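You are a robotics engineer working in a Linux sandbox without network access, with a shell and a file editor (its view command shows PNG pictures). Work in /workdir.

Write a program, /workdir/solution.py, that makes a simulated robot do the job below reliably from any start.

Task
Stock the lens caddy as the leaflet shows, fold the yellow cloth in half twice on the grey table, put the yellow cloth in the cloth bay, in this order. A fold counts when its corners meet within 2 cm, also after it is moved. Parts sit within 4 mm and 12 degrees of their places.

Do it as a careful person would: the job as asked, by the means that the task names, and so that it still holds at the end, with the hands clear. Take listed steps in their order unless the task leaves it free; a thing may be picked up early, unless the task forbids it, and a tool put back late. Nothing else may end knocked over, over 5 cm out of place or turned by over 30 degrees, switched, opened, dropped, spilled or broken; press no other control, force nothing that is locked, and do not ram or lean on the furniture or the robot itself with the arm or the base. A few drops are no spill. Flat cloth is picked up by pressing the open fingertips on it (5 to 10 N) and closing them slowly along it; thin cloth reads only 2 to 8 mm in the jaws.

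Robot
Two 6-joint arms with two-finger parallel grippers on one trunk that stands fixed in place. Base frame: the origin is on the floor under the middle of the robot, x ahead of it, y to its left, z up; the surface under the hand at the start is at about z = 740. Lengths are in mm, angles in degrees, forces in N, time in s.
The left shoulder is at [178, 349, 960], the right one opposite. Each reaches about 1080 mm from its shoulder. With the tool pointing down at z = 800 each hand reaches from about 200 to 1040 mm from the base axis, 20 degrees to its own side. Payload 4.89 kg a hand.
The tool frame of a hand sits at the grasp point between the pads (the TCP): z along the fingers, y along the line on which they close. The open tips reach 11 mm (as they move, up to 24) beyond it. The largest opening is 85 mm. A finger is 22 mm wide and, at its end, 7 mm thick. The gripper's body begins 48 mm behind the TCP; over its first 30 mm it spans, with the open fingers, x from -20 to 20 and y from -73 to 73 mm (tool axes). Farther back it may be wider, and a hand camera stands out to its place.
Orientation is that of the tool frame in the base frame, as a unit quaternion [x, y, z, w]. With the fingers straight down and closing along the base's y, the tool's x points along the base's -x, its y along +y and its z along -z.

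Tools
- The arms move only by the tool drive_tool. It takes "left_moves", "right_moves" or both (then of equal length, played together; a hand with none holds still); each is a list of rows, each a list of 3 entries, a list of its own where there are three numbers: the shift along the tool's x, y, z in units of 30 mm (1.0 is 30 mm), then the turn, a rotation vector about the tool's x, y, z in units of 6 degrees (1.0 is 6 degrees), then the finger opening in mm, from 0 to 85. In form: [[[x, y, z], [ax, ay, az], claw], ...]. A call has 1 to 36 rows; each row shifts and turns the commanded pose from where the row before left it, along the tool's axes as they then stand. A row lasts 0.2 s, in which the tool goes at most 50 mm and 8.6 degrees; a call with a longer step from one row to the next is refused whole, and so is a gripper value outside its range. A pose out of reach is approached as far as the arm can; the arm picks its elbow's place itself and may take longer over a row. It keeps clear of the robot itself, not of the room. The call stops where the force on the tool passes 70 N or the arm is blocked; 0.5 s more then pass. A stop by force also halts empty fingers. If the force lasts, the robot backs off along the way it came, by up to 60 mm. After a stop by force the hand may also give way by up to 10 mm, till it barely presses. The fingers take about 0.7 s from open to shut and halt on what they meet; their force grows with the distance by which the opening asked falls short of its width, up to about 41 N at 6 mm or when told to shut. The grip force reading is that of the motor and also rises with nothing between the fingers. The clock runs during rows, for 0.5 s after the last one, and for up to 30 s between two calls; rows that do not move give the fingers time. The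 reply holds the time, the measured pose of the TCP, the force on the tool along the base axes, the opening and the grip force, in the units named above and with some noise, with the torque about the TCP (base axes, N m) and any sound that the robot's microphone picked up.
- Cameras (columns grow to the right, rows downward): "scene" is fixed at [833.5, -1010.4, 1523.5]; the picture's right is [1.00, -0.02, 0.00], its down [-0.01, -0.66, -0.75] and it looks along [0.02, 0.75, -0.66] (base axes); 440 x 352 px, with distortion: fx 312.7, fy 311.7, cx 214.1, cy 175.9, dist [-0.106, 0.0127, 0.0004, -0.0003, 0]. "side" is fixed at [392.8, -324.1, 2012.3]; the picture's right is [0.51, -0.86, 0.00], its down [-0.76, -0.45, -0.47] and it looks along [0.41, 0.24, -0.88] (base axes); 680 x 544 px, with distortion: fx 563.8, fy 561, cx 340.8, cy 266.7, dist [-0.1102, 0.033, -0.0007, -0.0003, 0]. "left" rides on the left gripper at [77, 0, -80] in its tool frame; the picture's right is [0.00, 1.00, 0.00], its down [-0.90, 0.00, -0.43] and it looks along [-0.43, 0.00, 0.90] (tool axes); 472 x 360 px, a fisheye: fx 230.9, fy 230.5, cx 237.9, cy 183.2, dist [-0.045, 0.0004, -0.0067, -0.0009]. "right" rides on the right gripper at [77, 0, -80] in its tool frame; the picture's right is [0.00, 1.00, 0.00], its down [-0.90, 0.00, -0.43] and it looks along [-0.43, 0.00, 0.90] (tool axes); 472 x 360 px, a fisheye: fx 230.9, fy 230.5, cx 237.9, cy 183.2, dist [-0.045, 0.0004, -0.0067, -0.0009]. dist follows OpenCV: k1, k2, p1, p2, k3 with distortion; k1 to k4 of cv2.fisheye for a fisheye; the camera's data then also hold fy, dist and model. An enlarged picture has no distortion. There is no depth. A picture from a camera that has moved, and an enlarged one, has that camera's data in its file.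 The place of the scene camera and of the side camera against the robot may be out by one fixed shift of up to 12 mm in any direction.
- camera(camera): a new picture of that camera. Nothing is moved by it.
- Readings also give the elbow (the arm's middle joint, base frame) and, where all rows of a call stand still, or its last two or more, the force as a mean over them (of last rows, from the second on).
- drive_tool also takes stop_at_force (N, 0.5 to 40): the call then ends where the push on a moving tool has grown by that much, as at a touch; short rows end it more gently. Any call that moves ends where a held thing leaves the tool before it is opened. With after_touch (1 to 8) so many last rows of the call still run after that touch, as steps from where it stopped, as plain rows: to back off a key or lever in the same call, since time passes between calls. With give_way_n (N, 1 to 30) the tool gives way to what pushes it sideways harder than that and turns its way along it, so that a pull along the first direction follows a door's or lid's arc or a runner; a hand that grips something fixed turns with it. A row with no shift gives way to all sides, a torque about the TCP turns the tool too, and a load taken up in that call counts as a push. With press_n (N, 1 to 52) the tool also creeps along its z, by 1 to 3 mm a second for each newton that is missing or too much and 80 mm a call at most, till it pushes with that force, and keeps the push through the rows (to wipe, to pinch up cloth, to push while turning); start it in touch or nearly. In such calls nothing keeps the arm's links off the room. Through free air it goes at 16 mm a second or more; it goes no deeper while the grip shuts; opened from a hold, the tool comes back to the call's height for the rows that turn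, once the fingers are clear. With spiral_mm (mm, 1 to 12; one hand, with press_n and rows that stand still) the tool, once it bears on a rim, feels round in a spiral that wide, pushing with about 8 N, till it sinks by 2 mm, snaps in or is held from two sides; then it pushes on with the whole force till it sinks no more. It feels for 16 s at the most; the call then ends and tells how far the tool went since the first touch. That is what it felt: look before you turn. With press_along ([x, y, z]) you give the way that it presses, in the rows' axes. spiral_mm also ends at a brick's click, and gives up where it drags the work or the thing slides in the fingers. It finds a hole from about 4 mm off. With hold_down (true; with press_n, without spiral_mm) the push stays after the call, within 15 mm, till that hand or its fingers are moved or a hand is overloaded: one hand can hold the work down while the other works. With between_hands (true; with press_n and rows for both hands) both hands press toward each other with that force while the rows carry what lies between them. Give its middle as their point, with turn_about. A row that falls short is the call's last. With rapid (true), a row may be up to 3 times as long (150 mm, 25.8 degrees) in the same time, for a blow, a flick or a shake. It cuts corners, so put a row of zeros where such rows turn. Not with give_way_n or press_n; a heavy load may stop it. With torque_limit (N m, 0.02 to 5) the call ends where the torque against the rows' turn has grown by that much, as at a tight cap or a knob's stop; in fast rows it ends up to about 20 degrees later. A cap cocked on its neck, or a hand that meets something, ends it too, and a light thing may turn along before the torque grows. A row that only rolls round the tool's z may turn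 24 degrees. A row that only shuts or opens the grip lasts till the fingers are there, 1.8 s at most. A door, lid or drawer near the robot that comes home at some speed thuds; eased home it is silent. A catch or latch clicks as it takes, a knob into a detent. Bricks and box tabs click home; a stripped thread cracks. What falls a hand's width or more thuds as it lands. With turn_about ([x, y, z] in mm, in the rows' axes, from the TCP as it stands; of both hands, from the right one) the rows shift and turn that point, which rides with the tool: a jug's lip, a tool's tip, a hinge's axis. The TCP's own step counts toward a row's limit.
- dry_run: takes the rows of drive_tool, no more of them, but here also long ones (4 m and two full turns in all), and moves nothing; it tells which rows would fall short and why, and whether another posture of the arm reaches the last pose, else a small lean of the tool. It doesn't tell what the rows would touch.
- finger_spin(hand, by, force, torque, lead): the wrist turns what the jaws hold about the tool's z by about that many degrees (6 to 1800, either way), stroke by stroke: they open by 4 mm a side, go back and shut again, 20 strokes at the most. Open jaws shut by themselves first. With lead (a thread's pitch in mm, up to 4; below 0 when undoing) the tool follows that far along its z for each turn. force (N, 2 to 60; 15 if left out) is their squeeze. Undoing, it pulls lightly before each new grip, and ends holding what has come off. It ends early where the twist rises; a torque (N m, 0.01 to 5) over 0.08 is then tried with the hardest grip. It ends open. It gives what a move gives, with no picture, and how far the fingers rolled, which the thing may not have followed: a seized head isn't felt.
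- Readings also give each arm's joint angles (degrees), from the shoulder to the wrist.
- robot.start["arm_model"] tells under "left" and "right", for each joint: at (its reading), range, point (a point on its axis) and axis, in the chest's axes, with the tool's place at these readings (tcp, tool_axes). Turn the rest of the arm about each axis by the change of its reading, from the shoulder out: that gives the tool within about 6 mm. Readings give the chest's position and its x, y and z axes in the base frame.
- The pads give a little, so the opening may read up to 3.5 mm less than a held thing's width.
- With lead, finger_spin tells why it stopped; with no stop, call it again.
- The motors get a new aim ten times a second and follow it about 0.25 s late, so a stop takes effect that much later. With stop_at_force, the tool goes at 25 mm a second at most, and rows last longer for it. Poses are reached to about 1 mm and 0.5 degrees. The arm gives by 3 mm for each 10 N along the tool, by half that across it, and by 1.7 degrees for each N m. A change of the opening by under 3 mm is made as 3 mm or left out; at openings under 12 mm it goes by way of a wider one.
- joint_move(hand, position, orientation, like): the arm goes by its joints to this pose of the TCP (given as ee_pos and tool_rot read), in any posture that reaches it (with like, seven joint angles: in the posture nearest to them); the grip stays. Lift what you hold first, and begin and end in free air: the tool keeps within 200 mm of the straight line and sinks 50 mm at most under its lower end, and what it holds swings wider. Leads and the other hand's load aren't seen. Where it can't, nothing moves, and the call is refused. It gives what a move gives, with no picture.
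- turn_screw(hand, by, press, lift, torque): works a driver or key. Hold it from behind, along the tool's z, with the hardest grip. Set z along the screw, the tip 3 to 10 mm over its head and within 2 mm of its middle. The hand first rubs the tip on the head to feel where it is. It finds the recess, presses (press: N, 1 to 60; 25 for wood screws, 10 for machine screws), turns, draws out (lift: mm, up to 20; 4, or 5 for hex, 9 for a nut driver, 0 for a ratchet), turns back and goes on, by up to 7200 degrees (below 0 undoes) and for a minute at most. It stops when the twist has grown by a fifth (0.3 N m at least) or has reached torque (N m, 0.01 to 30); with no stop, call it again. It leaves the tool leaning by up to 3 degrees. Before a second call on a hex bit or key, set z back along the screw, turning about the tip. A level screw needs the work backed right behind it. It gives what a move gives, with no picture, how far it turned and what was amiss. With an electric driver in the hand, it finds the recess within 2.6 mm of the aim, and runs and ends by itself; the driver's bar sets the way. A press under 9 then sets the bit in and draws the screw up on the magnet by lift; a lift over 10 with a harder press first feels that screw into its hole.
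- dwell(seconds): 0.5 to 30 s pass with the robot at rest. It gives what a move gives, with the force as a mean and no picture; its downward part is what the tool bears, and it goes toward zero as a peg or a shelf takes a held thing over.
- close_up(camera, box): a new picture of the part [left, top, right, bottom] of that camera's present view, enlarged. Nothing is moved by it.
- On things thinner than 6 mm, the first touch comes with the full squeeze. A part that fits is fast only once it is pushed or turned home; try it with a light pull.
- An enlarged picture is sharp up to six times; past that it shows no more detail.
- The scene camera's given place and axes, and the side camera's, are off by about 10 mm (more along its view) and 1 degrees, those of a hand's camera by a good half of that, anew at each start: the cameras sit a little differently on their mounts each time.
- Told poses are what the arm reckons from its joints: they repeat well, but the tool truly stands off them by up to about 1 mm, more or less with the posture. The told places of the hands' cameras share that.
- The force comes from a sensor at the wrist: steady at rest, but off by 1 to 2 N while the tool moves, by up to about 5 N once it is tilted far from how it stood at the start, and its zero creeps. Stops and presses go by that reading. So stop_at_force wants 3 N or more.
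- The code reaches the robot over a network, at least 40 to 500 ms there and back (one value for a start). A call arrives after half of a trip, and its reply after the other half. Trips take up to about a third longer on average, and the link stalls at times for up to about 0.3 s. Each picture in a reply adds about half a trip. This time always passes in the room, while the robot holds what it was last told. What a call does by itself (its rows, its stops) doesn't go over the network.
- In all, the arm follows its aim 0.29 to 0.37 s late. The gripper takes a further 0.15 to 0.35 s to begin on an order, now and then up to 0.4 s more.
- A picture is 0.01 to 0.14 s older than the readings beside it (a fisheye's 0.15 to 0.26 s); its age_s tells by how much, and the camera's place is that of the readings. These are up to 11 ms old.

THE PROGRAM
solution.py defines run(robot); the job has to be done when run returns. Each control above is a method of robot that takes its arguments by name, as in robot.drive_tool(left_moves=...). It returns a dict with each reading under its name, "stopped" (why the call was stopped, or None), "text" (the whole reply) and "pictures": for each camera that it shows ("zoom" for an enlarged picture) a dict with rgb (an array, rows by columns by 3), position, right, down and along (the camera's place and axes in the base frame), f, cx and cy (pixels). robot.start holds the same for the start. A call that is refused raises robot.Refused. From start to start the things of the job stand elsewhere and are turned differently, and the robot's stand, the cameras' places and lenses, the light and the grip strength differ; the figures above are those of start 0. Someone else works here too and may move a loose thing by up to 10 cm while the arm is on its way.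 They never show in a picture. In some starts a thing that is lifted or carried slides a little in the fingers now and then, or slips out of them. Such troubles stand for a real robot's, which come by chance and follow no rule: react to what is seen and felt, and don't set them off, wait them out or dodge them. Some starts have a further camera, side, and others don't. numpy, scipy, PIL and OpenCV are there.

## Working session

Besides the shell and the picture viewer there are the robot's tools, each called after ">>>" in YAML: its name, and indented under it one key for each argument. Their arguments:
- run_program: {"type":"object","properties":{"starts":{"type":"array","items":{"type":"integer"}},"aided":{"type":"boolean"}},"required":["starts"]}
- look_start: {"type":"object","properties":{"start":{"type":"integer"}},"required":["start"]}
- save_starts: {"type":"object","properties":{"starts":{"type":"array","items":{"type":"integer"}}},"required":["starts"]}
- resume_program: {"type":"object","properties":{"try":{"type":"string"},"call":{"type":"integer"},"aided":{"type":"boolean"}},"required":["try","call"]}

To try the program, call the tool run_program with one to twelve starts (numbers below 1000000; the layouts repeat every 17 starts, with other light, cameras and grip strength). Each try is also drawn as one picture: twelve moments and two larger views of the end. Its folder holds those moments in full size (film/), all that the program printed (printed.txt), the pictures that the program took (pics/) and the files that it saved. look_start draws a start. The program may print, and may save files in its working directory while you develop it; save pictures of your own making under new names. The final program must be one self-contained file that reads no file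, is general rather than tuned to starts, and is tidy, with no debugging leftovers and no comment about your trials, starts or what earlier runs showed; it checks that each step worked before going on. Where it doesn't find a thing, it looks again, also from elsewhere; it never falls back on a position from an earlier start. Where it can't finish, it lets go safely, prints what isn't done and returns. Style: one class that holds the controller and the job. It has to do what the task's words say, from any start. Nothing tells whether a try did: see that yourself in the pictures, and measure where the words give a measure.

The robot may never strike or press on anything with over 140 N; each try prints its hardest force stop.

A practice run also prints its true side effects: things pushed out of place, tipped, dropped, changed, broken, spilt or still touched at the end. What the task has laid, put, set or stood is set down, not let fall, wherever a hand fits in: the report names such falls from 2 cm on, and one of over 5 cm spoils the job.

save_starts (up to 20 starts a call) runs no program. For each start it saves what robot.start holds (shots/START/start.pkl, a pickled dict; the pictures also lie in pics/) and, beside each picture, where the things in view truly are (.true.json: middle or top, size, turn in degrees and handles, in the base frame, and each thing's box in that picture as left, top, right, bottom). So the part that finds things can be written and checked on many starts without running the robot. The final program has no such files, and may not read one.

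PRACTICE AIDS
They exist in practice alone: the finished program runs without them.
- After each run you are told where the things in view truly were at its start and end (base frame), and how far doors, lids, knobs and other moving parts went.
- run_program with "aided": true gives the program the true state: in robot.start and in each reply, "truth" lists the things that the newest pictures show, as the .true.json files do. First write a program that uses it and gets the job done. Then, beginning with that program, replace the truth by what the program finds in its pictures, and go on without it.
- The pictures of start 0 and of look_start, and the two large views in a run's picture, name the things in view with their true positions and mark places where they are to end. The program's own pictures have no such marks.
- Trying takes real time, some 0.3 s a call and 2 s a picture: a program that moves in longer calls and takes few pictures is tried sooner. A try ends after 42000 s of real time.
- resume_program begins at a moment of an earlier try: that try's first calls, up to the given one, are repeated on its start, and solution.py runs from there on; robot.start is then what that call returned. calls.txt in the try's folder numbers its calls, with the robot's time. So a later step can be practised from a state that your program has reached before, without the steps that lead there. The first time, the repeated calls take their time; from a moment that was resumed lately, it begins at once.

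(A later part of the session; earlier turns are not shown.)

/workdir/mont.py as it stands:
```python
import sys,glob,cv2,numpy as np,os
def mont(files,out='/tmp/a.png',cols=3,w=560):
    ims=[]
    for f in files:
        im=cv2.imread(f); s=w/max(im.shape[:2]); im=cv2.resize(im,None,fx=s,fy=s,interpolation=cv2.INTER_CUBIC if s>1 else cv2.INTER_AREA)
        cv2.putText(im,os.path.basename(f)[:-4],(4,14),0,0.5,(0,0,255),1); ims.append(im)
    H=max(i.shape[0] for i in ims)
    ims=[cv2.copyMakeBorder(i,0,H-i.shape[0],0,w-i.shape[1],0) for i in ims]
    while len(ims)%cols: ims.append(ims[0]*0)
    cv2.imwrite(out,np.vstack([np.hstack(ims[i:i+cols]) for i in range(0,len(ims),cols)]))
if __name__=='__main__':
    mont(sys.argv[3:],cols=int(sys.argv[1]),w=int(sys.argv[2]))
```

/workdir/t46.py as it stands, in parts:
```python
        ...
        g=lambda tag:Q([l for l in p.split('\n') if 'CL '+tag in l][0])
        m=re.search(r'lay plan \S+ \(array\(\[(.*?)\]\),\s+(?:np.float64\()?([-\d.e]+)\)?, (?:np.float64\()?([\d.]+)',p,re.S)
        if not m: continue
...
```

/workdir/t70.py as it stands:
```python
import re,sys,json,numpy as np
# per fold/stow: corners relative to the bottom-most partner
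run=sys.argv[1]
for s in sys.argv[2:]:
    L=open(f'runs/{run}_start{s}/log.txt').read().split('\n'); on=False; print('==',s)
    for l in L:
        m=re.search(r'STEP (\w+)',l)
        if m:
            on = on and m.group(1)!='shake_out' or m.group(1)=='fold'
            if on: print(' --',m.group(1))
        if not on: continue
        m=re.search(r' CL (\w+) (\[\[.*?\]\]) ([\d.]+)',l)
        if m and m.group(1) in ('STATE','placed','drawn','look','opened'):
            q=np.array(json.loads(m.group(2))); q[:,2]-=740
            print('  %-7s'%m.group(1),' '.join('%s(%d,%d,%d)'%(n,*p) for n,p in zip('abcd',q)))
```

View /tmp/a.png

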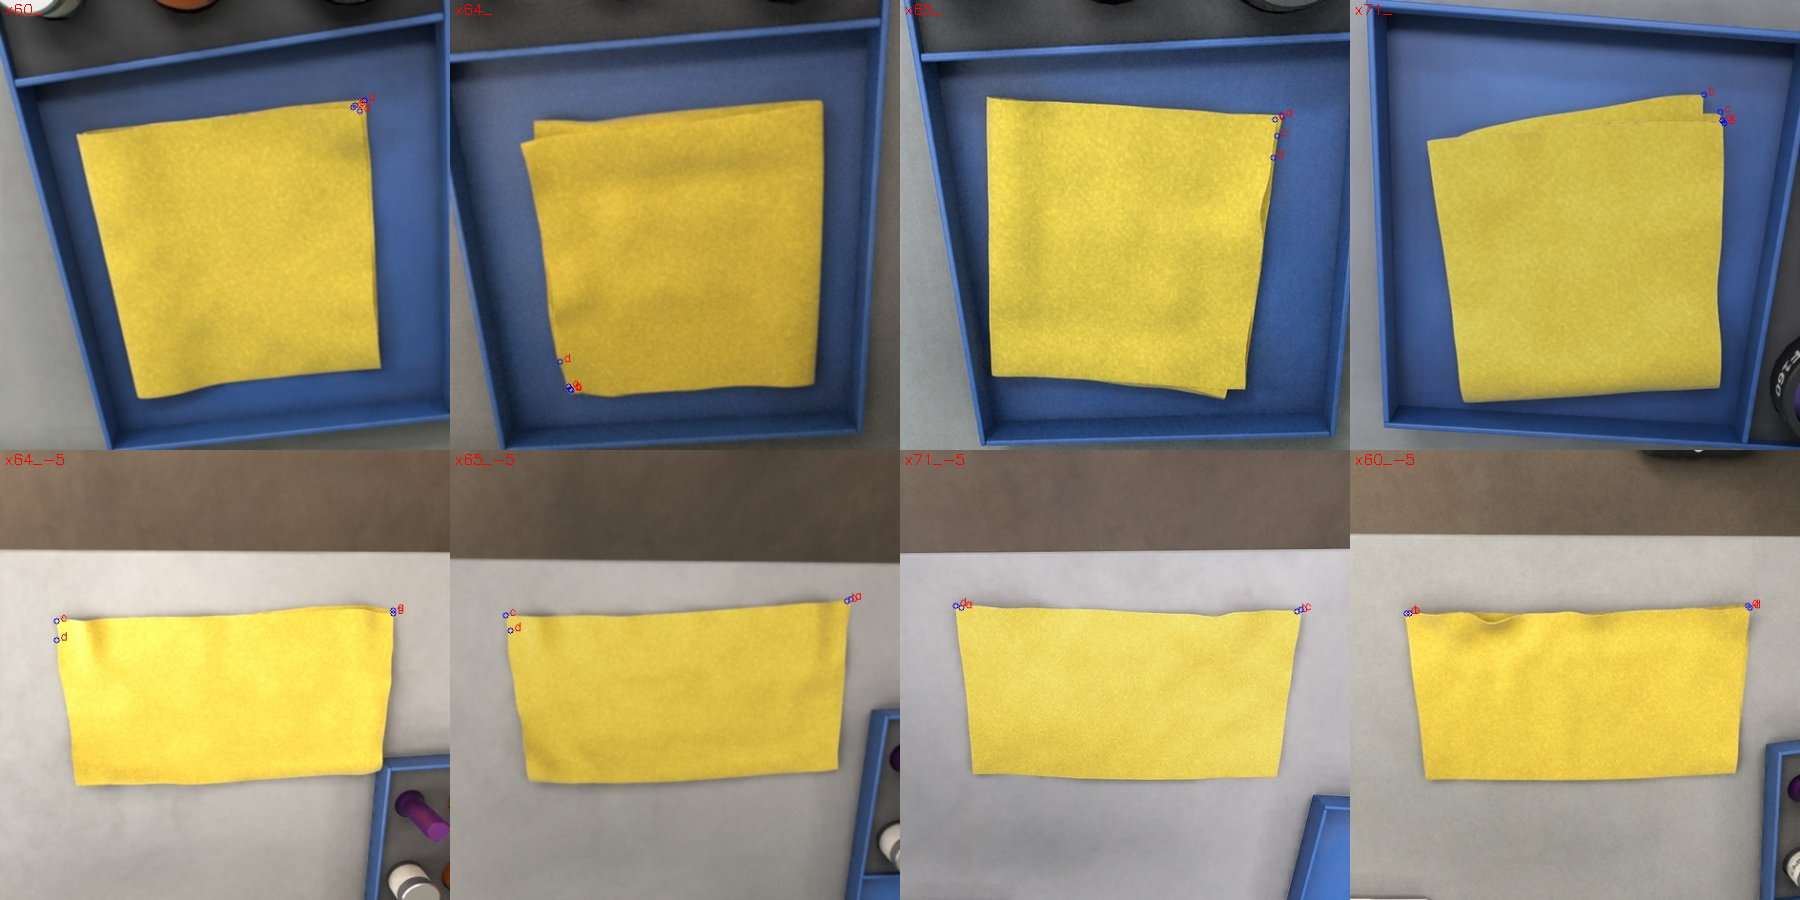

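```bash
cd /workdir && for s in 60 61 62 63 64 65 66 70 71; do echo "== $s"; grep -B14 -A14 'STEP fold' runs/046_start$s/log.txt | cut -c7- | sed 's/, /,/g; s/\.0\([],]\)/\1/g; s/  */ /g' | awk '/CL STATE/{st=$0} / fold [0-9]/{f=$0} /clamped 0/{print st; print f} /CL risen/{r=$0} /CL shut/{sh=$0} /clamped 0/{print sh}' | cut -d' ' -f4- | cut -c1-150; done; grep -E ' slide | edge ' runs/046_start64/log.txt | cut -c1-200;  grep -h ' edge ' runs/046_start*/log.txt | cut -c20-100
```

```text
== 60
CL STATE [[433,-74,730],[436,-325,732],[627,-292,741],[636,-123,741]] 768.00 0.81 sides [209,251,194,169] diag [292,284]
fold 23.00 [[-15.9,-78.5],[-13,-321.9]] [-96.2,7.9,38.4] [77.4,-15.6,-39.7]
CL shut [[434,-80,762],[436,-318,760],[626,-292,741],[633,-123,741]] 768.00 0.81 sides [205,238,193,169] diag [287,278]
CL STATE [[686,-90,741],[689,-336,742],[433,-343,740],[437,-95,753]] 753.00 0.97 sides [249,246,256,248] diag [358,349]
fold 35.00 [[-15.5,-92.3],[-17.8,-341.9]] [-96.2,7.9,38.4] [78.5,-16.5,-35.7]
CL shut [[685,-91,741],[684,-340,742],[438,-339,761],[438,-100,757]] 761.00 0.97 sides [248,249,247,239] diag [351,344]
== 61
CL STATE [[730,59,741],[484,64,742],[485,-184,733],[726,-191,741]] 752.00 0.94 sides [250,246,248,241] diag [345,352]
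fold 4.00 [[-16.9,63],[-14.4,-181.4]] [-90,-0,42] [90,-0,-38]
CL shut [[729,59,741],[486,62,759],[485,-181,761],[724,-191,742]] 761.00 0.94 sides [250,244,243,240] diag [343,348]
== 62
STATE [[731,-84,748],[731,-315,741],[482,-336,736],[487,-93,741]] 759.00 0.86 sides [244,231,250,243] diag [354,330]
8.33 [[-13.9,-93.7],[-18.7,-332.4]] [-90,-0,42] [83.8,-7.9,-38.4]
shut [[726,-83,746],[728,-317,741],[484,-334,763],[485,-97,759]] 763.00 0.88 sides [242,234,246,237] diag [349,328]
== 63
CL STATE [[789,-157,741],[537,-153,746],[534,-405,739],[789,-396,743]] 749.00 0.95 sides [239,252,252,255] diag [356,350]
fold 0.00 [[-14.8,-152.9],[-17.3,-404.6]] [-90,-0,42] [90,0,-42]
CL shut [[779,-152,741],[535,-156,757],[535,-403,757],[783,-396,743]] 757.00 0.95 sides [244,245,247,248] diag [350,345]
== 64
CL STATE [[730,77,741],[534,105,735],[533,-146,739],[779,-124,742]] 764.00 0.87 sides [207,198,251,247] diag [298,335]
fold 0.00 [[-16.4,101.5],[-17.8,-144.5]] [-90,-0,42] [90,-0,-42]
CL shut [[725,78,741],[534,101,758],[536,-143,759],[778,-125,742]] 764.00 0.87 sides [210,193,244,243] diag [291,333]
== 65
CL STATE [[784,36,741],[536,24,737],[533,-223,740],[784,-204,744]] 751.00 0.93 sides [240,248,247,252] diag [361,337]
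fold 0.00 [[-14.7,23.1],[-17.6,-221.9]] [-90,-0,42] [90,-0,-42]
CL shut [[781,37,741],[536,22,759],[536,-222,759],[782,-206,745]] 759.00 0.93 sides [243,246,244,247] diag [357,336]
== 66
CL STATE [[714,-137,741],[538,-136,725],[533,-387,735],[686,-365,742]] 762.00 0.74 sides [230,177,251,155] diag [309,273]
fold 0.00 [[-11.5,-141.6],[-16.3,-384.3]] [-90,-0,42] [90,0,-42]
CL shut [[714,-136,741],[537,-140,757],[535,-383,759],[685,-366,742]] 762.00 0.75 sides [232,178,243,152] diag [306,271]
== 70
CL STATE [[729,22,741],[482,27,738],[485,-225,734],[710,-218,743]] 759.00 0.92 sides [241,247,252,225] diag [347,335]
fold 4.00 [[-18.6,25.4],[-15.1,-222.7]] [-90,-0,42] [90,-0,-38]
CL shut [[724,25,741],[483,23,759],[487,-222,760],[708,-217,743]] 760.00 0.94 sides [243,242,245,222] diag [343,329]
== 71
CL STATE [[782,-221,743],[789,18,741],[537,30,741],[536,-223,726]] 749.00 0.92 sides [247,239,252,253] diag [351,350]
fold 0.00 [[-14.1,29.6],[-11.3,-218.9]] [-90,-0,42] [90,-0,-42]
CL shut [[780,-220,743],[785,22,741],[537,28,756],[534,-217,760]] 760.00 0.94 sides [247,242,249,245] diag [347,347]
 1285  519.9 c289 n098 edge [551.2,-150.0,740.0] [550.0,-696.0] 1.00 0.83
 2141  658.6 c358  slide right 0.34 [717.0,-29.2,754.1,0.7,0.0,0.0] [646.9,-22.2,754.1,0.0,0.0,0.0]
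 2536  744.8 c403  slide right 0.37 [654.6,-16.8,754.1,3.1,0.0,0.0] [701.2,-36.0,754.1,3.1,0.0,0.0] [701.2,-36.0,754.1,87.8,0.0,0.0] [658.4,-24.0,754.1,87.8,0.0,0.0]
 3068  840.3 c463  slide right 0.34 [650.7,-39.4,754.1,3.1,0.0,0.0] [593.3,-42.6,754.1,0.0,0.0,0.0]
084 edge [451.1,-150.0,740.0] [450.0,-788.0] 1.00 0.82
084 edge [502.2,-150.0,740.0] [498.0,-760.0] 1.00 0.83
129 edge [502.0,-150.0,740.0] [498.0,-752.0] 1.00 0.83
090 edge [549.1,-150.0,740.0] [550.0,-788.0] 1.00 0.83
098 edge [551.2,-150.0,740.0] [550.0,-696.0] 1.00 0.83
127 edge [551.9,-150.0,740.0] [550.0,-756.0] 1.00 0.82
090 edge [551.4,-150.0,740.0] [550.0,-800.0] 1.00 0.82
095 edge [502.1,-150.0,740.0] [498.0,-692.0] 1.00 0.82
108 edge [601.6,-150.0,740.0] [598.0,-656.0] 1.00 0.84
094 edge [452.0,-150.0,740.0] [450.0,-744.0] 1.00 0.83
092 edge [501.4,-150.0,740.0] [498.0,-740.0] 1.00 0.82
095 edge [551.8,-150.0,740.0] [550.0,-636.0] 1.00 0.83
```

```bash
cd /workdir && python3 mont.py 4 450 $(for s in 64 65; do ls runs/046_start$s/*_placed_left.jpg | head -1;  ls runs/046_start$s/*_placed_right.jpg | head -1; done) $(ls runs/046_start64/*_free.jpg | sed -n '3,4p;7,8p'); grep -h 'free corners' runs/046_start*/log.txt | sed 's/.*free corners \(.\).*err/\1/' | cut -c1-110 | awk 'NR%2==0'
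```

```text
0 [[-0.8,1.2,1.0]] [[-1.0,-1.2,1.0]]
1 [[6.9,-125.3,1.0],[7.9,-126.3,3.0]] [[0.5,-1.2,1.0],[1.5,-2.2,3.0]]
0 [[-0.2,2.2,3.0]] [[-1.5,-1.0,1.0]]
0 [[-2.0,2.3,5.0]] [[-1.5,-2.1,1.0]]
1 [[31.3,-118.5,66.0],[13.3,-123.5,7.0]] [[-1.9,-1.9,3.0],[5.1,0.1,7.0]]
0 [[-1.2,0.3,1.0]] [[-2.0,-1.3,1.0]]
1 [[2.4,-118.2,3.0],[2.4,-124.2,1.0]] [[-1.8,-2.1,1.0],[-1.8,3.9,3.0]]
0 [[-1.1,1.5,1.0]] [[-0.0,-0.3,1.0]]
1 [[8.3,-107.5,5.0],[31.3,-116.5,70.0]] [[-0.6,-0.8,1.0],[-0.6,14.2,5.0]]
0 [[-2.0,0.9,1.0]] [[0.3,-1.3,1.0]]
1 [[7.4,-107.5,6.0],[9.4,-119.5,1.0]] [[0.3,-1.4,1.0],[-1.7,10.6,6.0]]
0 [[-0.4,1.6,1.0]] [[-0.9,-2.0,3.0]]
0 [[-1.7,2.1,1.0]] [[-2.1,-1.0,1.0]]
1 [[-0.7,1.5,1.0],[-2.7,-3.5,2.0]] [[10.9,117.5,2.0],[12.9,122.5,1.0]]
0 [[0.0,1.7,3.0]] [[-0.7,-2.8,4.0]]
1 [[-0.7,2.3,2.0],[-2.7,-5.7,2.0]] [[9.3,118.5,2.0],[11.3,126.5,2.0]]
```

View /tmp/a.png

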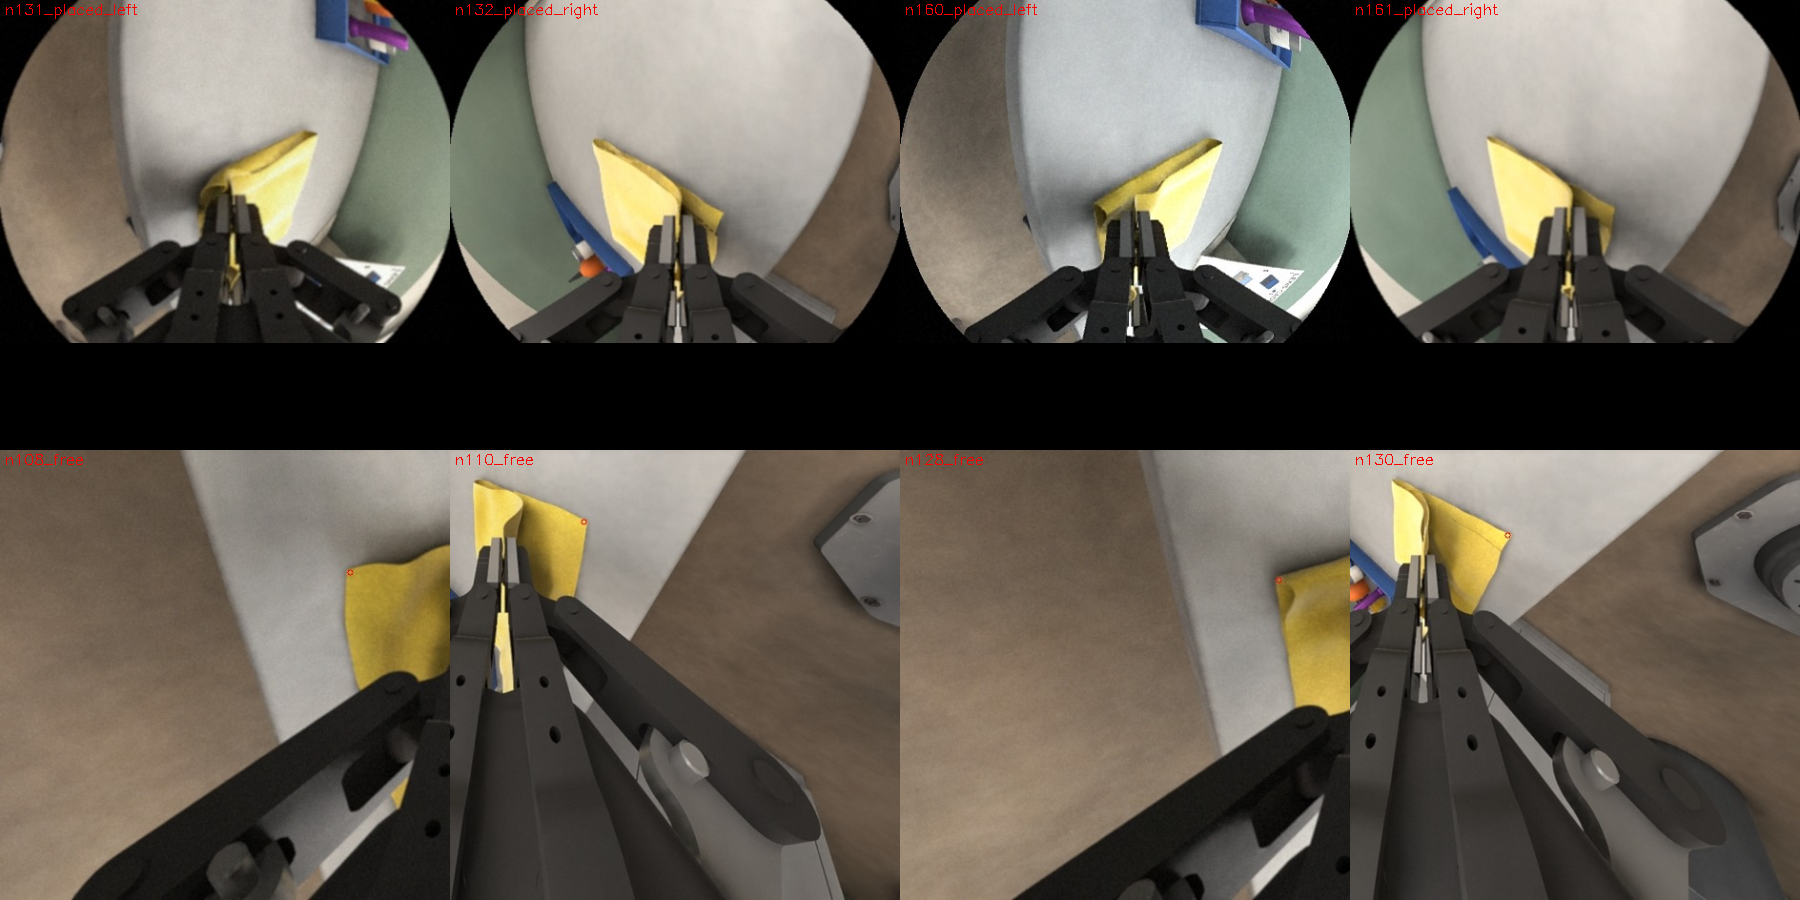

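```bash
cd /workdir && cat seq.py; python3 t24.py 8 225 $(for i in 2 3 4 5 6 7 8 9 10 11 12 13; do echo 046_start69:$i; done) $(for i in 3 4 5 6; do echo 046_start68:$i; done)
```

```text
from devlib import *
import re,os
def load(f):
    d=pickle.load(open(f,'rb')); j=job(0)
    p=d['p']; p=p[0] if isinstance(p,list) else p; eye,axes=p['eye'],p['axes']; p=redevelop(j,p); p['eye'],p['axes']=eye,axes
    return j,p,d['t']
def tiles(d,T=220,size=400,sel=None):
    log=open(d+'/log.txt').read(); out=[]
    fs=sorted(glob.glob(d+'/k*_cloth.pkl'))
    parts=re.split(r'CL (?:STATE|FOLD|CARRY)',log)[1:]
    for i,f in enumerate(fs):
        if sel and not sel(i,len(fs)): continue
        j,p,t=load(f); mid=np.r_[t['centre'][:2],742.]
        g=j.plane(mid-size/2,mid+size/2,size/T,742.); im=np.clip(j.sample(p['tone'],j.project(p,g))*175,0,255).astype(np.uint8).copy()
        P=lambda q:tuple(int(round(v)) for v in ((np.array(q[:2])-g[0,0,:2])*T/size)[::-1])
        for k,q in enumerate(t['own_corners']): cv2.circle(im,P(q),2,(255,0,0),-1); cv2.putText(im,'abcd'[k],P(np.array(q)+[-3,3,0]),0,.4,(200,0,0),1,cv2.LINE_AA)
        if i<len(parts):
            m=re.search(r'pinched (.*)',parts[i])
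            if m:
                for h,pose,w in re.findall(r'(left|right) (\[\S*\]) \S* (\S+)',m.group(1)):
                    pose=np.array(eval(pose)); R=j.attitude(pose)
                    for sg in (1,-1): cv2.line(im,P(pose[:3]+R.apply([11,sg*17,23])),P(pose[:3]+R.apply([-11,sg*17,23])),(0,0,255) if h=='left' else (0,130,0),2)
                    cv2.putText(im,w[:3],P(pose[:3]+[6,-14,0]),0,.38,(0,0,0),1,cv2.LINE_AA)
            m=re.search(r'stretched (\d+)',parts[i])
            if m: cv2.putText(im,'s'+m.group(1),(3,T-5),0,.45,(0,0,160),1,cv2.LINE_AA)
        cv2.putText(im,'%s.%d'%(d.split('start')[-1],i),(3,13),0,.45,(0,0,200),1,cv2.LINE_AA); out.append(im)
    return out
if __name__=='__main__':
    run,cols=sys.argv[1],int(sys.argv[2]); ims=[]
    for s in sys.argv[3:]:
        t=tiles(f'runs/{run}_start{s}')[:cols]; ims+=t+[t[0]*0]*(cols-len(t))
    grid(ims,cols)
```

View /tmp/a.png

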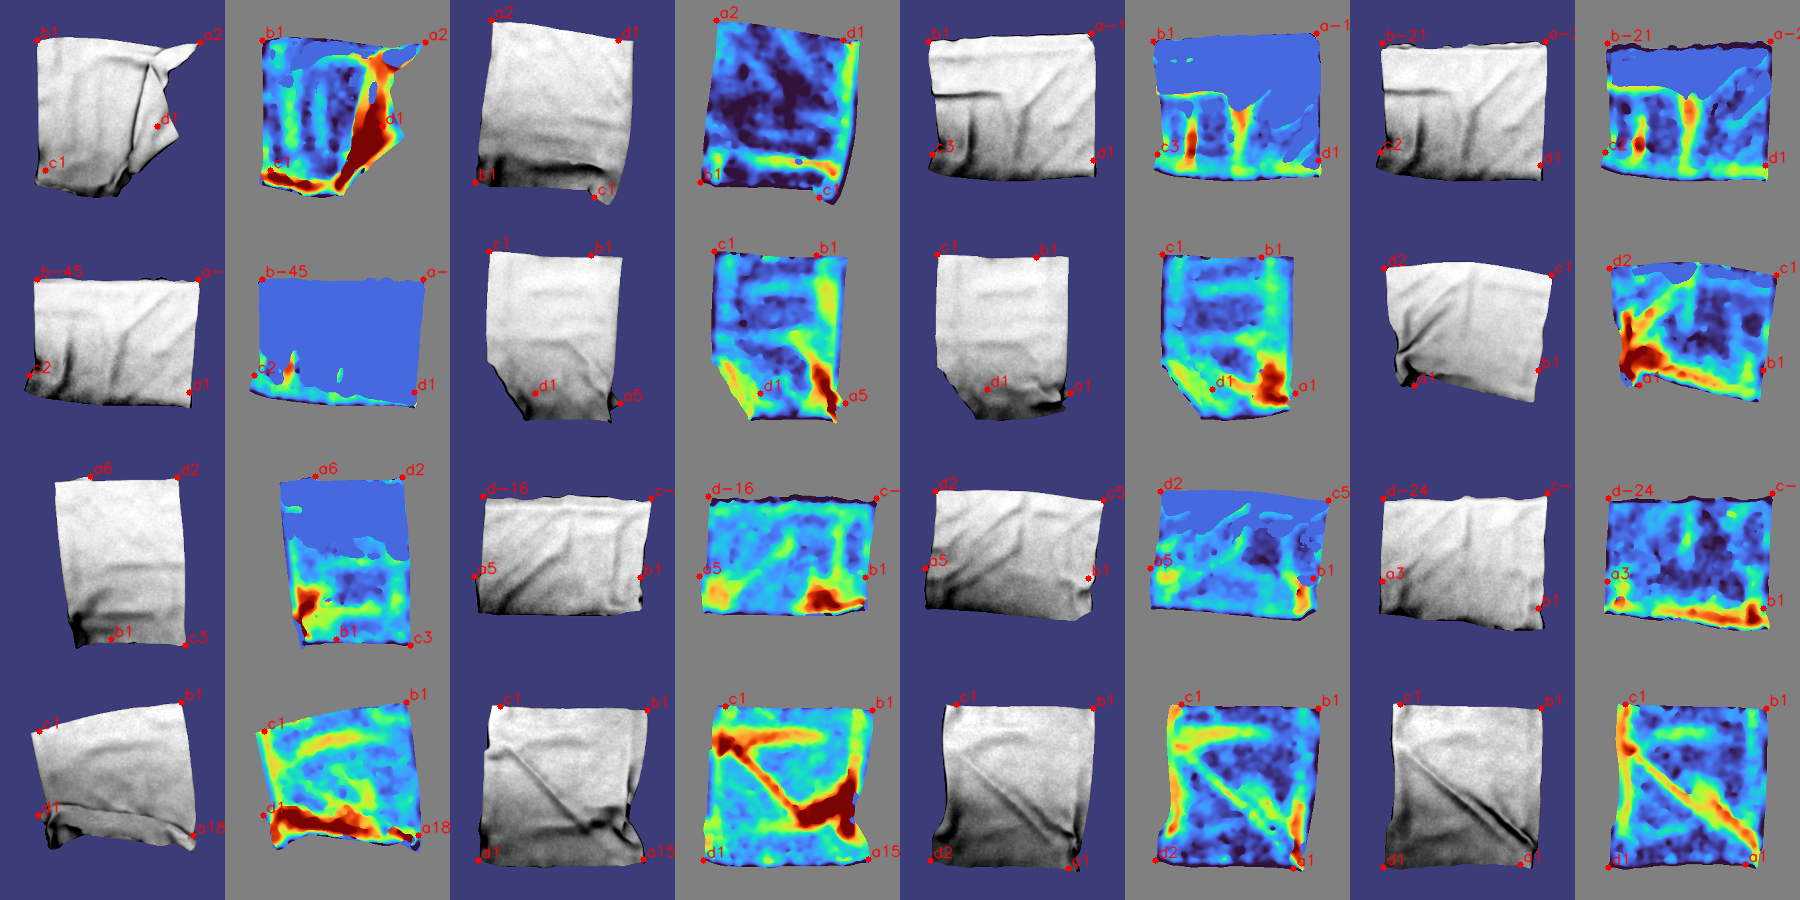

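```bash
cd /workdir && for s in 61 66 68; do echo "== $s"; grep -E ' caddy [0-9]| insert |spiral|LOST|again| stop |STOCKED' runs/046_start$s/log.txt | awk '/STOCKED/{exit} 1' | grep -v 'changed by as much' | cut -c7- | sed 's/  */ /g' | awk '$4=="caddy"{ if ($6!=last) {split(substr($6,2),a,","); if ((a[1]-x)^2+(a[2]-y)^2>4) print; x=a[1]; y=a[2]}; next} {print}' | cut -c1-140; done; python3 t70.py 046 62 63 66 70 | awk '/== /{n=0} /-- fold/{n++} n<2' | grep -v opened; grep -cE 'LOST' runs/046_start*/log.txt | tr '\n' ' ';  grep -cE ' again' runs/046_start*/log.txt | tr '\n' ' '
```

```text
== 61
 162.8 c74 n006 caddy 0.88 [809.3,168.5,740.0] -91.24
 179.6 c82 insert spare lens [-0.2,-0.1,0.0,0.2,-0.0,-0.1] [0.7, 0.9, 0.0]
 230.4 c107 insert air blower [-0.3,-0.3,-0.1,-0.0,-0.2,-0.1] [-0.2, 0.4, 0.3]
 278.9 c130 insert wipes tin [-0.5,-0.4,0.3,-0.1,0.0,0.1] [0.5, -0.7, 0.7]
 330.1 c155 insert lens fluid bottle [-0.1,-0.6,0.4,-0.0,0.0,0.4] [0.9, 0.1, 0.7]
 381.5 c180 insert swab tube [0.1,0.3,0.6,0.4,-0.2,-0.0] [0.1, 0.8, 0.8]
 432.2 c205 insert lens brush [0.0,0.4,0.8,0.1,-0.1,0.1] [0.7, -0.1, 0.2]
 483.8 c230 insert inspection torch [0.3,0.3,-0.0,-0.0,0.2,-0.0] [-0.1, 0.8, 0.5]
== 66
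 152.2 c74 n006 caddy 0.94 [849.4,50.4,740.0] -180.00
 167.8 c82 insert spare lens [0.1,-0.1,0.6,0.1,0.3,0.0] [0.4, -0.2, 0.6]
 212.0 c107 insert air blower [0.1,-0.7,-0.3,0.2,0.1,0.2] [0.1, -0.2, 1.0]
 257.6 c132 insert wipes tin [-0.4,0.1,0.8,0.2,-0.1,0.1] [0.4, -0.1, 1.0]
 302.9 c157 insert lens fluid bottle [0.5,0.2,0.5,-0.1,-0.3,0.4] [0.7, -0.1, 1.3]
 348.0 c182 insert swab tube [0.7,0.4,0.7,0.3,0.2,0.2] [0.2, 0.0, 0.4]
 394.4 c207 insert lens brush [-0.0,-0.5,0.9,-0.0,-0.1,-0.3] [0.6, -0.3, 1.0]
 439.2 c232 insert inspection torch [-0.5,-0.2,0.5,-0.4,0.0,0.2] [-0.1, -0.4, 1.2]
 447.9 c238 n072 caddy 0.53 [852.0,48.4,740.0] -179.91
 481.6 c253 n087 again spare lens
== 68
 142.9 c76 n007 caddy 0.86 [888.0,130.7,740.0] -105.73
 157.0 c84 insert spare lens [-0.3,0.6,0.5,-0.3,-0.1,0.3] [-0.7, 0.2, -0.8]
 180.0 c97 stop stopped in row 5 (left hand): the held thing left the tool; the commanded pose is now the measured one
 202.9 c110 insert air blower [0.3,-0.2,-0.5,-0.0,0.3,0.1] [-0.4, 0.2, 0.1]
 246.6 c135 insert wipes tin [0.3,-0.3,0.0,0.3,-0.4,-0.0] [0.1, -0.3, -0.1]
 272.4 c150 stop stopped in row 6 (left hand): the held thing left the tool; the commanded pose is now the measured one
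 273.9 c151 LOST lens fluid bottle 26.40 [951.2,481.7,907.6,12.7,9.7,0.3]
 277.1 c154 n036 again lens fluid bottle
 337.3 c191 insert lens fluid bottle [0.9,-0.0,0.7,0.3,-0.2,0.0] [-0.3, -0.4, 0.3]
 380.8 c216 insert swab tube [0.1,-0.8,0.8,0.0,0.2,0.0] [0.1, -0.7, 0.6]
 436.2 c245 n069 again lens brush
 456.5 c259 n070 caddy 0.83 [887.1,129.8,740.0] -106.05
 493.6 c280 insert lens brush [-0.0,-0.0,0.7,0.1,-0.4,-0.3] [0.6, -0.2, -0.7]
 523.1 c297 n085 caddy 0.66 [887.7,129.4,740.0] -106.63
 536.9 c305 insert inspection torch [0.1,-0.1,0.7,0.3,-0.2,-0.1] [0.5, -0.2, -0.2]
 546.8 c311 n091 caddy 0.72 [890.3,131.9,740.0] -105.57
 571.9 c324 n105 again spare lens
 593.6 c338 n106 caddy 0.56 [887.3,131.2,740.0] -105.33
== 62
 -- fold
  look    a(537,-96,4) b(544,-341,1) c(699,-335,140) d(698,-98,134)
  look    a(536,-96,5) b(544,-341,1) c(568,-338,70) d(556,-103,65)
  placed  a(536,-96,5) b(544,-341,1) c(549,-340,29) d(540,-103,26)
  drawn   a(536,-96,4) b(544,-341,1) c(540,-344,1) d(533,-103,10)
  STATE   a(536,-96,4) b(544,-341,1) c(540,-344,1) d(533,-103,10)
 -- offer
  STATE   a(483,-261,1) b(729,-264,1) c(733,-266,1) d(490,-265,8)
== 63
 -- fold
  look    a(580,-158,2) b(746,-156,131) c(746,-402,131) d(579,-400,1)
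  look    a(580,-158,1) b(603,-156,62) c(605,-403,63) d(579,-400,1)
  placed  a(579,-158,2) b(586,-154,23) c(588,-403,23) d(579,-400,1)
  drawn   a(579,-157,2) b(580,-154,8) c(581,-404,2) d(579,-400,1)
  STATE   a(579,-157,2) b(580,-154,8) c(581,-404,2) d(579,-400,1)
 -- offer
  STATE   a(537,-341,-6) b(531,-338,5) c(783,-350,2) d(779,-351,1)
== 66
 -- fold
  look    a(597,-141,1) b(747,-140,131) c(748,-383,133) d(604,-386,3)
  look    a(594,-140,1) b(617,-140,64) c(628,-383,63) d(606,-386,3)
  placed  a(587,-143,1) b(595,-141,23) c(612,-383,23) d(606,-385,4)
  drawn   a(588,-142,1) b(590,-139,3) c(605,-387,3) d(606,-386,3)
  STATE   a(588,-142,1) b(590,-139,3) c(605,-387,3) d(606,-386,3)
 -- offer
  STATE   a(537,-320,-11) b(532,-316,-6) c(780,-335,3) d(779,-335,3)
== 70
 -- fold
  look    a(544,29,1) b(697,24,137) c(699,-222,134) d(542,-218,1)
  look    a(544,29,1) b(568,26,66) c(567,-219,64) d(542,-218,1)
  placed  a(544,29,1) b(550,27,27) c(547,-218,25) d(540,-218,1)
  drawn   a(544,29,1) b(544,29,2) c(541,-221,3) d(541,-219,1)
  STATE   a(544,29,1) b(544,29,2) c(541,-221,3) d(541,-219,1)
 -- offer
  STATE   a(734,-26,1) b(734,-26,2) c(483,-39,0) d(490,-40,-11)
runs/046_start60/log.txt:0 runs/046_start61/log.txt:0 runs/046_start62/log.txt:0 runs/046_start63/log.txt:0 runs/046_start64/log.txt:0 runs/046_start65/log.txt:1 runs/046_start66/log.txt:0 runs/046_start67/log.txt:0 runs/046_start68/log.txt:1 runs/046_start69/log.txt:0 runs/046_start70/log.txt:0 runs/046_start71/log.txt:0 runs/046_start60/log.txt:0 runs/046_start61/log.txt:0 runs/046_start62/log.txt:3 runs/046_start63/log.txt:1 runs/046_start64/log.txt:2 runs/046_start65/log.txt:4 runs/046_start66/log.txt:1 runs/046_start67/log.txt:2 runs/046_start68/log.txt:3 runs/046_start69/log.txt:1 runs/046_start70/log.txt:2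 runs/046_start71/log.txt:1 
```

```bash
cd /workdir && for s in 64 66 68 70; do echo "== $s"; awk '/insert inspection/{f=1} /STOCKED/{exit} f' runs/046_start$s/log.txt | grep -E 'caddy|seated (spare|insp)|again|insert|doubt|spot spare' | cut -c7- | sed 's/  */ /g' | cut -d' ' -f4- | cut -c1-120; done
```

```text
== 64
insert inspection torch [-0.1,-0.3,0.0,-0.2,0.1,-0.3] [0.5, -0.1, 0.1]
n087 seated inspection torch 0.62 0.95 [-1.2,-0.3,2.1] 0.38
n088 caddy 0.78 [850.6,214.2,740.0] -85.80
n089 seated spare lens 0.64 0.73 [-1.9,-0.7,-4.2] 12.70
n095 seated inspection torch 0.43 0.74 [-4.0,-0.6,-0.7] 5.81
n096 seated spare lens 0.60 0.58 [-2.5,-0.6,-0.7] 5.17
doubtful ['spare lens']
n097 seated spare lens 0.75 0.81 [-1.1,-1.2,-2.0] 4.08
== 66
insert inspection torch [-0.5,-0.2,0.5,-0.4,0.0,0.2] [-0.1, -0.4, 1.2]
n071 seated inspection torch 0.53 0.91 [-1.4,0.1,0.4] 0.14
n072 caddy 0.53 [852.0,48.4,740.0] -179.91
n073 caddy 0.68 [851.2,47.7,740.0] 179.36
n074 seated spare lens 0.50 0.51 [-2.9,1.5,9.1] 3.56
n080 seated inspection torch 0.66 0.71 [2.2,-3.2,36.7] 2.77
n081 seated spare lens 0.56 0.49 [0.2,0.4,-1.6] 7.19
n082 seated inspection torch 0.40 0.67 [-4.4,2.0,1.0] 7.69
doubtful ['spare lens', 'inspection torch']
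n083 seated spare lens 0.49 0.56 [-0.6,-0.7,-0.2] 3.68
n084 seated spare lens 0.21 0.52 [-1.9,-4.3,8.4] 1.16
n085 seated spare lens 0.70 0.66 [-1.5,-1.7,-5.7] 3.87
n086 seated inspection torch 0.55 0.91 [-3.5,2.7,0.1] 0.86
n087 again spare lens
spot caddy 1.37
n088 caddy 0.56 [850.1,48.8,740.0] -178.99
spot spare lens [(0.48, [901.0, 104.0, 744.0]), (0.47, [904.0, 104.0, 744.0]), (0.08, [679.0, 352.0, 740.0])]
n089 seated spare lens 0.67 0.76 [2.7,0.8,-3.8] 5.05
== 68
insert inspection torch [0.1,-0.1,0.7,0.3,-0.2,-0.1] [0.5, -0.2, -0.2]
n090 seated inspection torch 0.63 0.95 [-0.3,0.4,0.6] 0.24
n091 caddy 0.72 [890.3,131.9,740.0] -105.57
n092 seated spare lens 0.68 0.63 [2.0,1.4,-7.6] 5.26
n098 seated inspection torch 0.33 0.60 [-4.5,-7.5,-26.8] 9.16
n099 seated spare lens 0.58 0.47 [-0.2,-3.3,7.5] 5.74
n100 seated inspection torch 0.40 0.56 [4.6,1.3,29.2] 3.53
doubtful ['spare lens', 'inspection torch']
n101 seated spare lens 0.49 0.63 [1.9,-0.8,-4.7] 1.95
n102 seated spare lens 0.53 0.53 [0.9,-1.2,1.8] 6.59
n103 seated spare lens 0.32 0.52 [0.7,-0.0,-0.5] 7.12
n104 seated inspection torch 0.60 0.91 [-3.0,-0.0,0.7] 0.29
n105 again spare lens
spot caddy 1.30
n106 caddy 0.56 [887.3,131.2,740.0] -105.33
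spot spare lens [(0.49, [848.0, 197.0, 744.0]), (0.49, [850.0, 199.0, 744.0]), (0.11, [735.0, 548.0, 740.0])]
n107 seated spare lens 0.63 0.92 [-0.6,0.6,2.2] 0.96
== 70
insert inspection torch [0.5,-0.5,-0.4,-0.2,0.0,0.2] [0.6, 0.4, 1.0]
n073 seated inspection torch 0.67 0.90 [-0.4,-0.1,1.6] 0.19
n074 caddy 0.78 [815.3,149.8,740.0] -91.22
n075 seated spare lens 0.64 0.48 [0.8,-0.1,-3.5] 6.37
n081 seated inspection torch 0.12 0.65 [0.5,-16.3,-53.7] 11.92
n082 seated spare lens 0.67 0.36 [0.2,0.5,-3.0] 4.73
n085 seated inspection torch 0.52 0.88 [-4.1,1.6,-25.6] 5.58
doubtful ['spare lens']
n086 seated spare lens 0.56 0.66 [1.4,2.0,-2.9] 5.05
n087 seated spare lens 0.65 0.59 [-2.0,3.0,-6.3] 3.91
n088 seated spare lens 0.29 0.38 [0.3,-0.2,-0.5] 1.26
n089 again spare lens
spot caddy 1.20
n090 caddy 0.69 [813.8,152.0,740.0] -90.79
spot spare lens [(0.55, [760.0, 206.0, 744.0]), (0.54, [761.0, 208.0, 744.0]), (0.13, [676.0, 448.0, 740.0])]
n091 seated spare lens 0.76 0.87 [-0.2,0.8,-0.7] 3.70
```

```bash
cd /workdir && for s in 61 66 68; do echo "== $s"; awk '/STOCKED/{f=1} f' runs/046_start$s/log.txt | grep -E ' pinched | lay plan|LOWERING' | cut -c7- | sed 's/  */ /g' | cut -d' ' -f4- | sed 's/\] \[[^]]*\] /] /g; s/(array(//; s/np.float64//g' | awk '/pinched/{printf "%s\n",substr($0,9,110)}'; done; python3 mont.py 1 1500 runs/046_start61/film.png
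```

```text
== 61
left [679.8,-144.6,766.9,-158.3,-0.2,0.3] 1.60 right [695.2,-299.6,765.8,3.3,0.0,0.1] 9.60
right [673.8,45.6,767.9,-122.8,-0.1,-0.1] 4.40
left [687.0,-77.7,766.5,-81.9,16.2,0.1] 2.90 right [871.9,-65.7,766.1,-98.7,-8.0,0.5] 1.60
right [608.7,-293.3,765.0,-8.7,0.0,-0.2] 1.20
left [656.4,-69.4,765.0,-179.5,-0.1,-0.3] 2.00 right [619.8,-279.9,765.7,148.4,-0.1,0.1] 2.00
left [713.4,0.6,765.0,-50.2,0.2,0.2] 2.00 right [612.0,-126.3,765.1,-30.9,0.3,-0.2] 2.00
== 66
left [758.2,-206.7,768.9,-171.0,-8.2,0.1] 2.80 right [826.0,-341.8,766.2,-23.5,-7.6,-0.1] 2.00
left [799.7,-150.4,767.6,-69.6,16.2,-0.2] 2.80 right [681.5,-216.0,765.4,-6.3,0.3,-0.1] 0.00
left [701.9,-233.6,766.7,-17.3,8.0,-0.3] 0.80 right [751.8,-365.7,765.8,31.3,0.1,-0.1] 2.40
left [800.6,-193.6,767.4,-86.7,32.6,0.5] 2.80 right [716.1,-264.0,766.3,-52.8,-7.5,-0.1] 2.00
left [725.6,-137.6,766.1,-169.7,-0.5,0.0] 6.40 right [738.1,-322.6,765.5,143.0,-0.0,0.1] 2.40
== 68
left [823.4,-51.8,768.0,-140.4,0.3,0.0] 8.80 right [877.0,-194.5,766.2,-38.4,-8.1,0.1] 1.90
left [803.9,9.4,765.9,-50.8,-7.6,-0.2] 1.90 right [701.6,-113.4,765.1,-30.0,0.2,0.1] 1.90
left [674.6,-46.9,767.1,-80.1,15.9,-0.3] 2.90 right [835.2,-42.7,767.4,-97.0,-15.8,0.5] 1.90
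left [680.9,-162.7,765.1,3.1,0.1,0.1] 1.90 right [711.6,-308.9,765.5,19.9,-0.1,0.0] 1.90
left [863.6,-15.0,765.3,-172.7,-0.5,0.0] 1.90 right [866.4,-187.5,766.7,155.4,-16.0,-0.2] 1.60
left [862.8,-45.7,767.6,-176.0,-8.5,-0.0] 1.90 right [858.2,-202.2,764.8,122.3,-0.0,0.0] 0.00
left [685.2,16.1,767.0,-84.7,16.0,0.4] 1.90 right [841.9,9.1,766.3,-101.8,-8.3,0.2] 1.90
```

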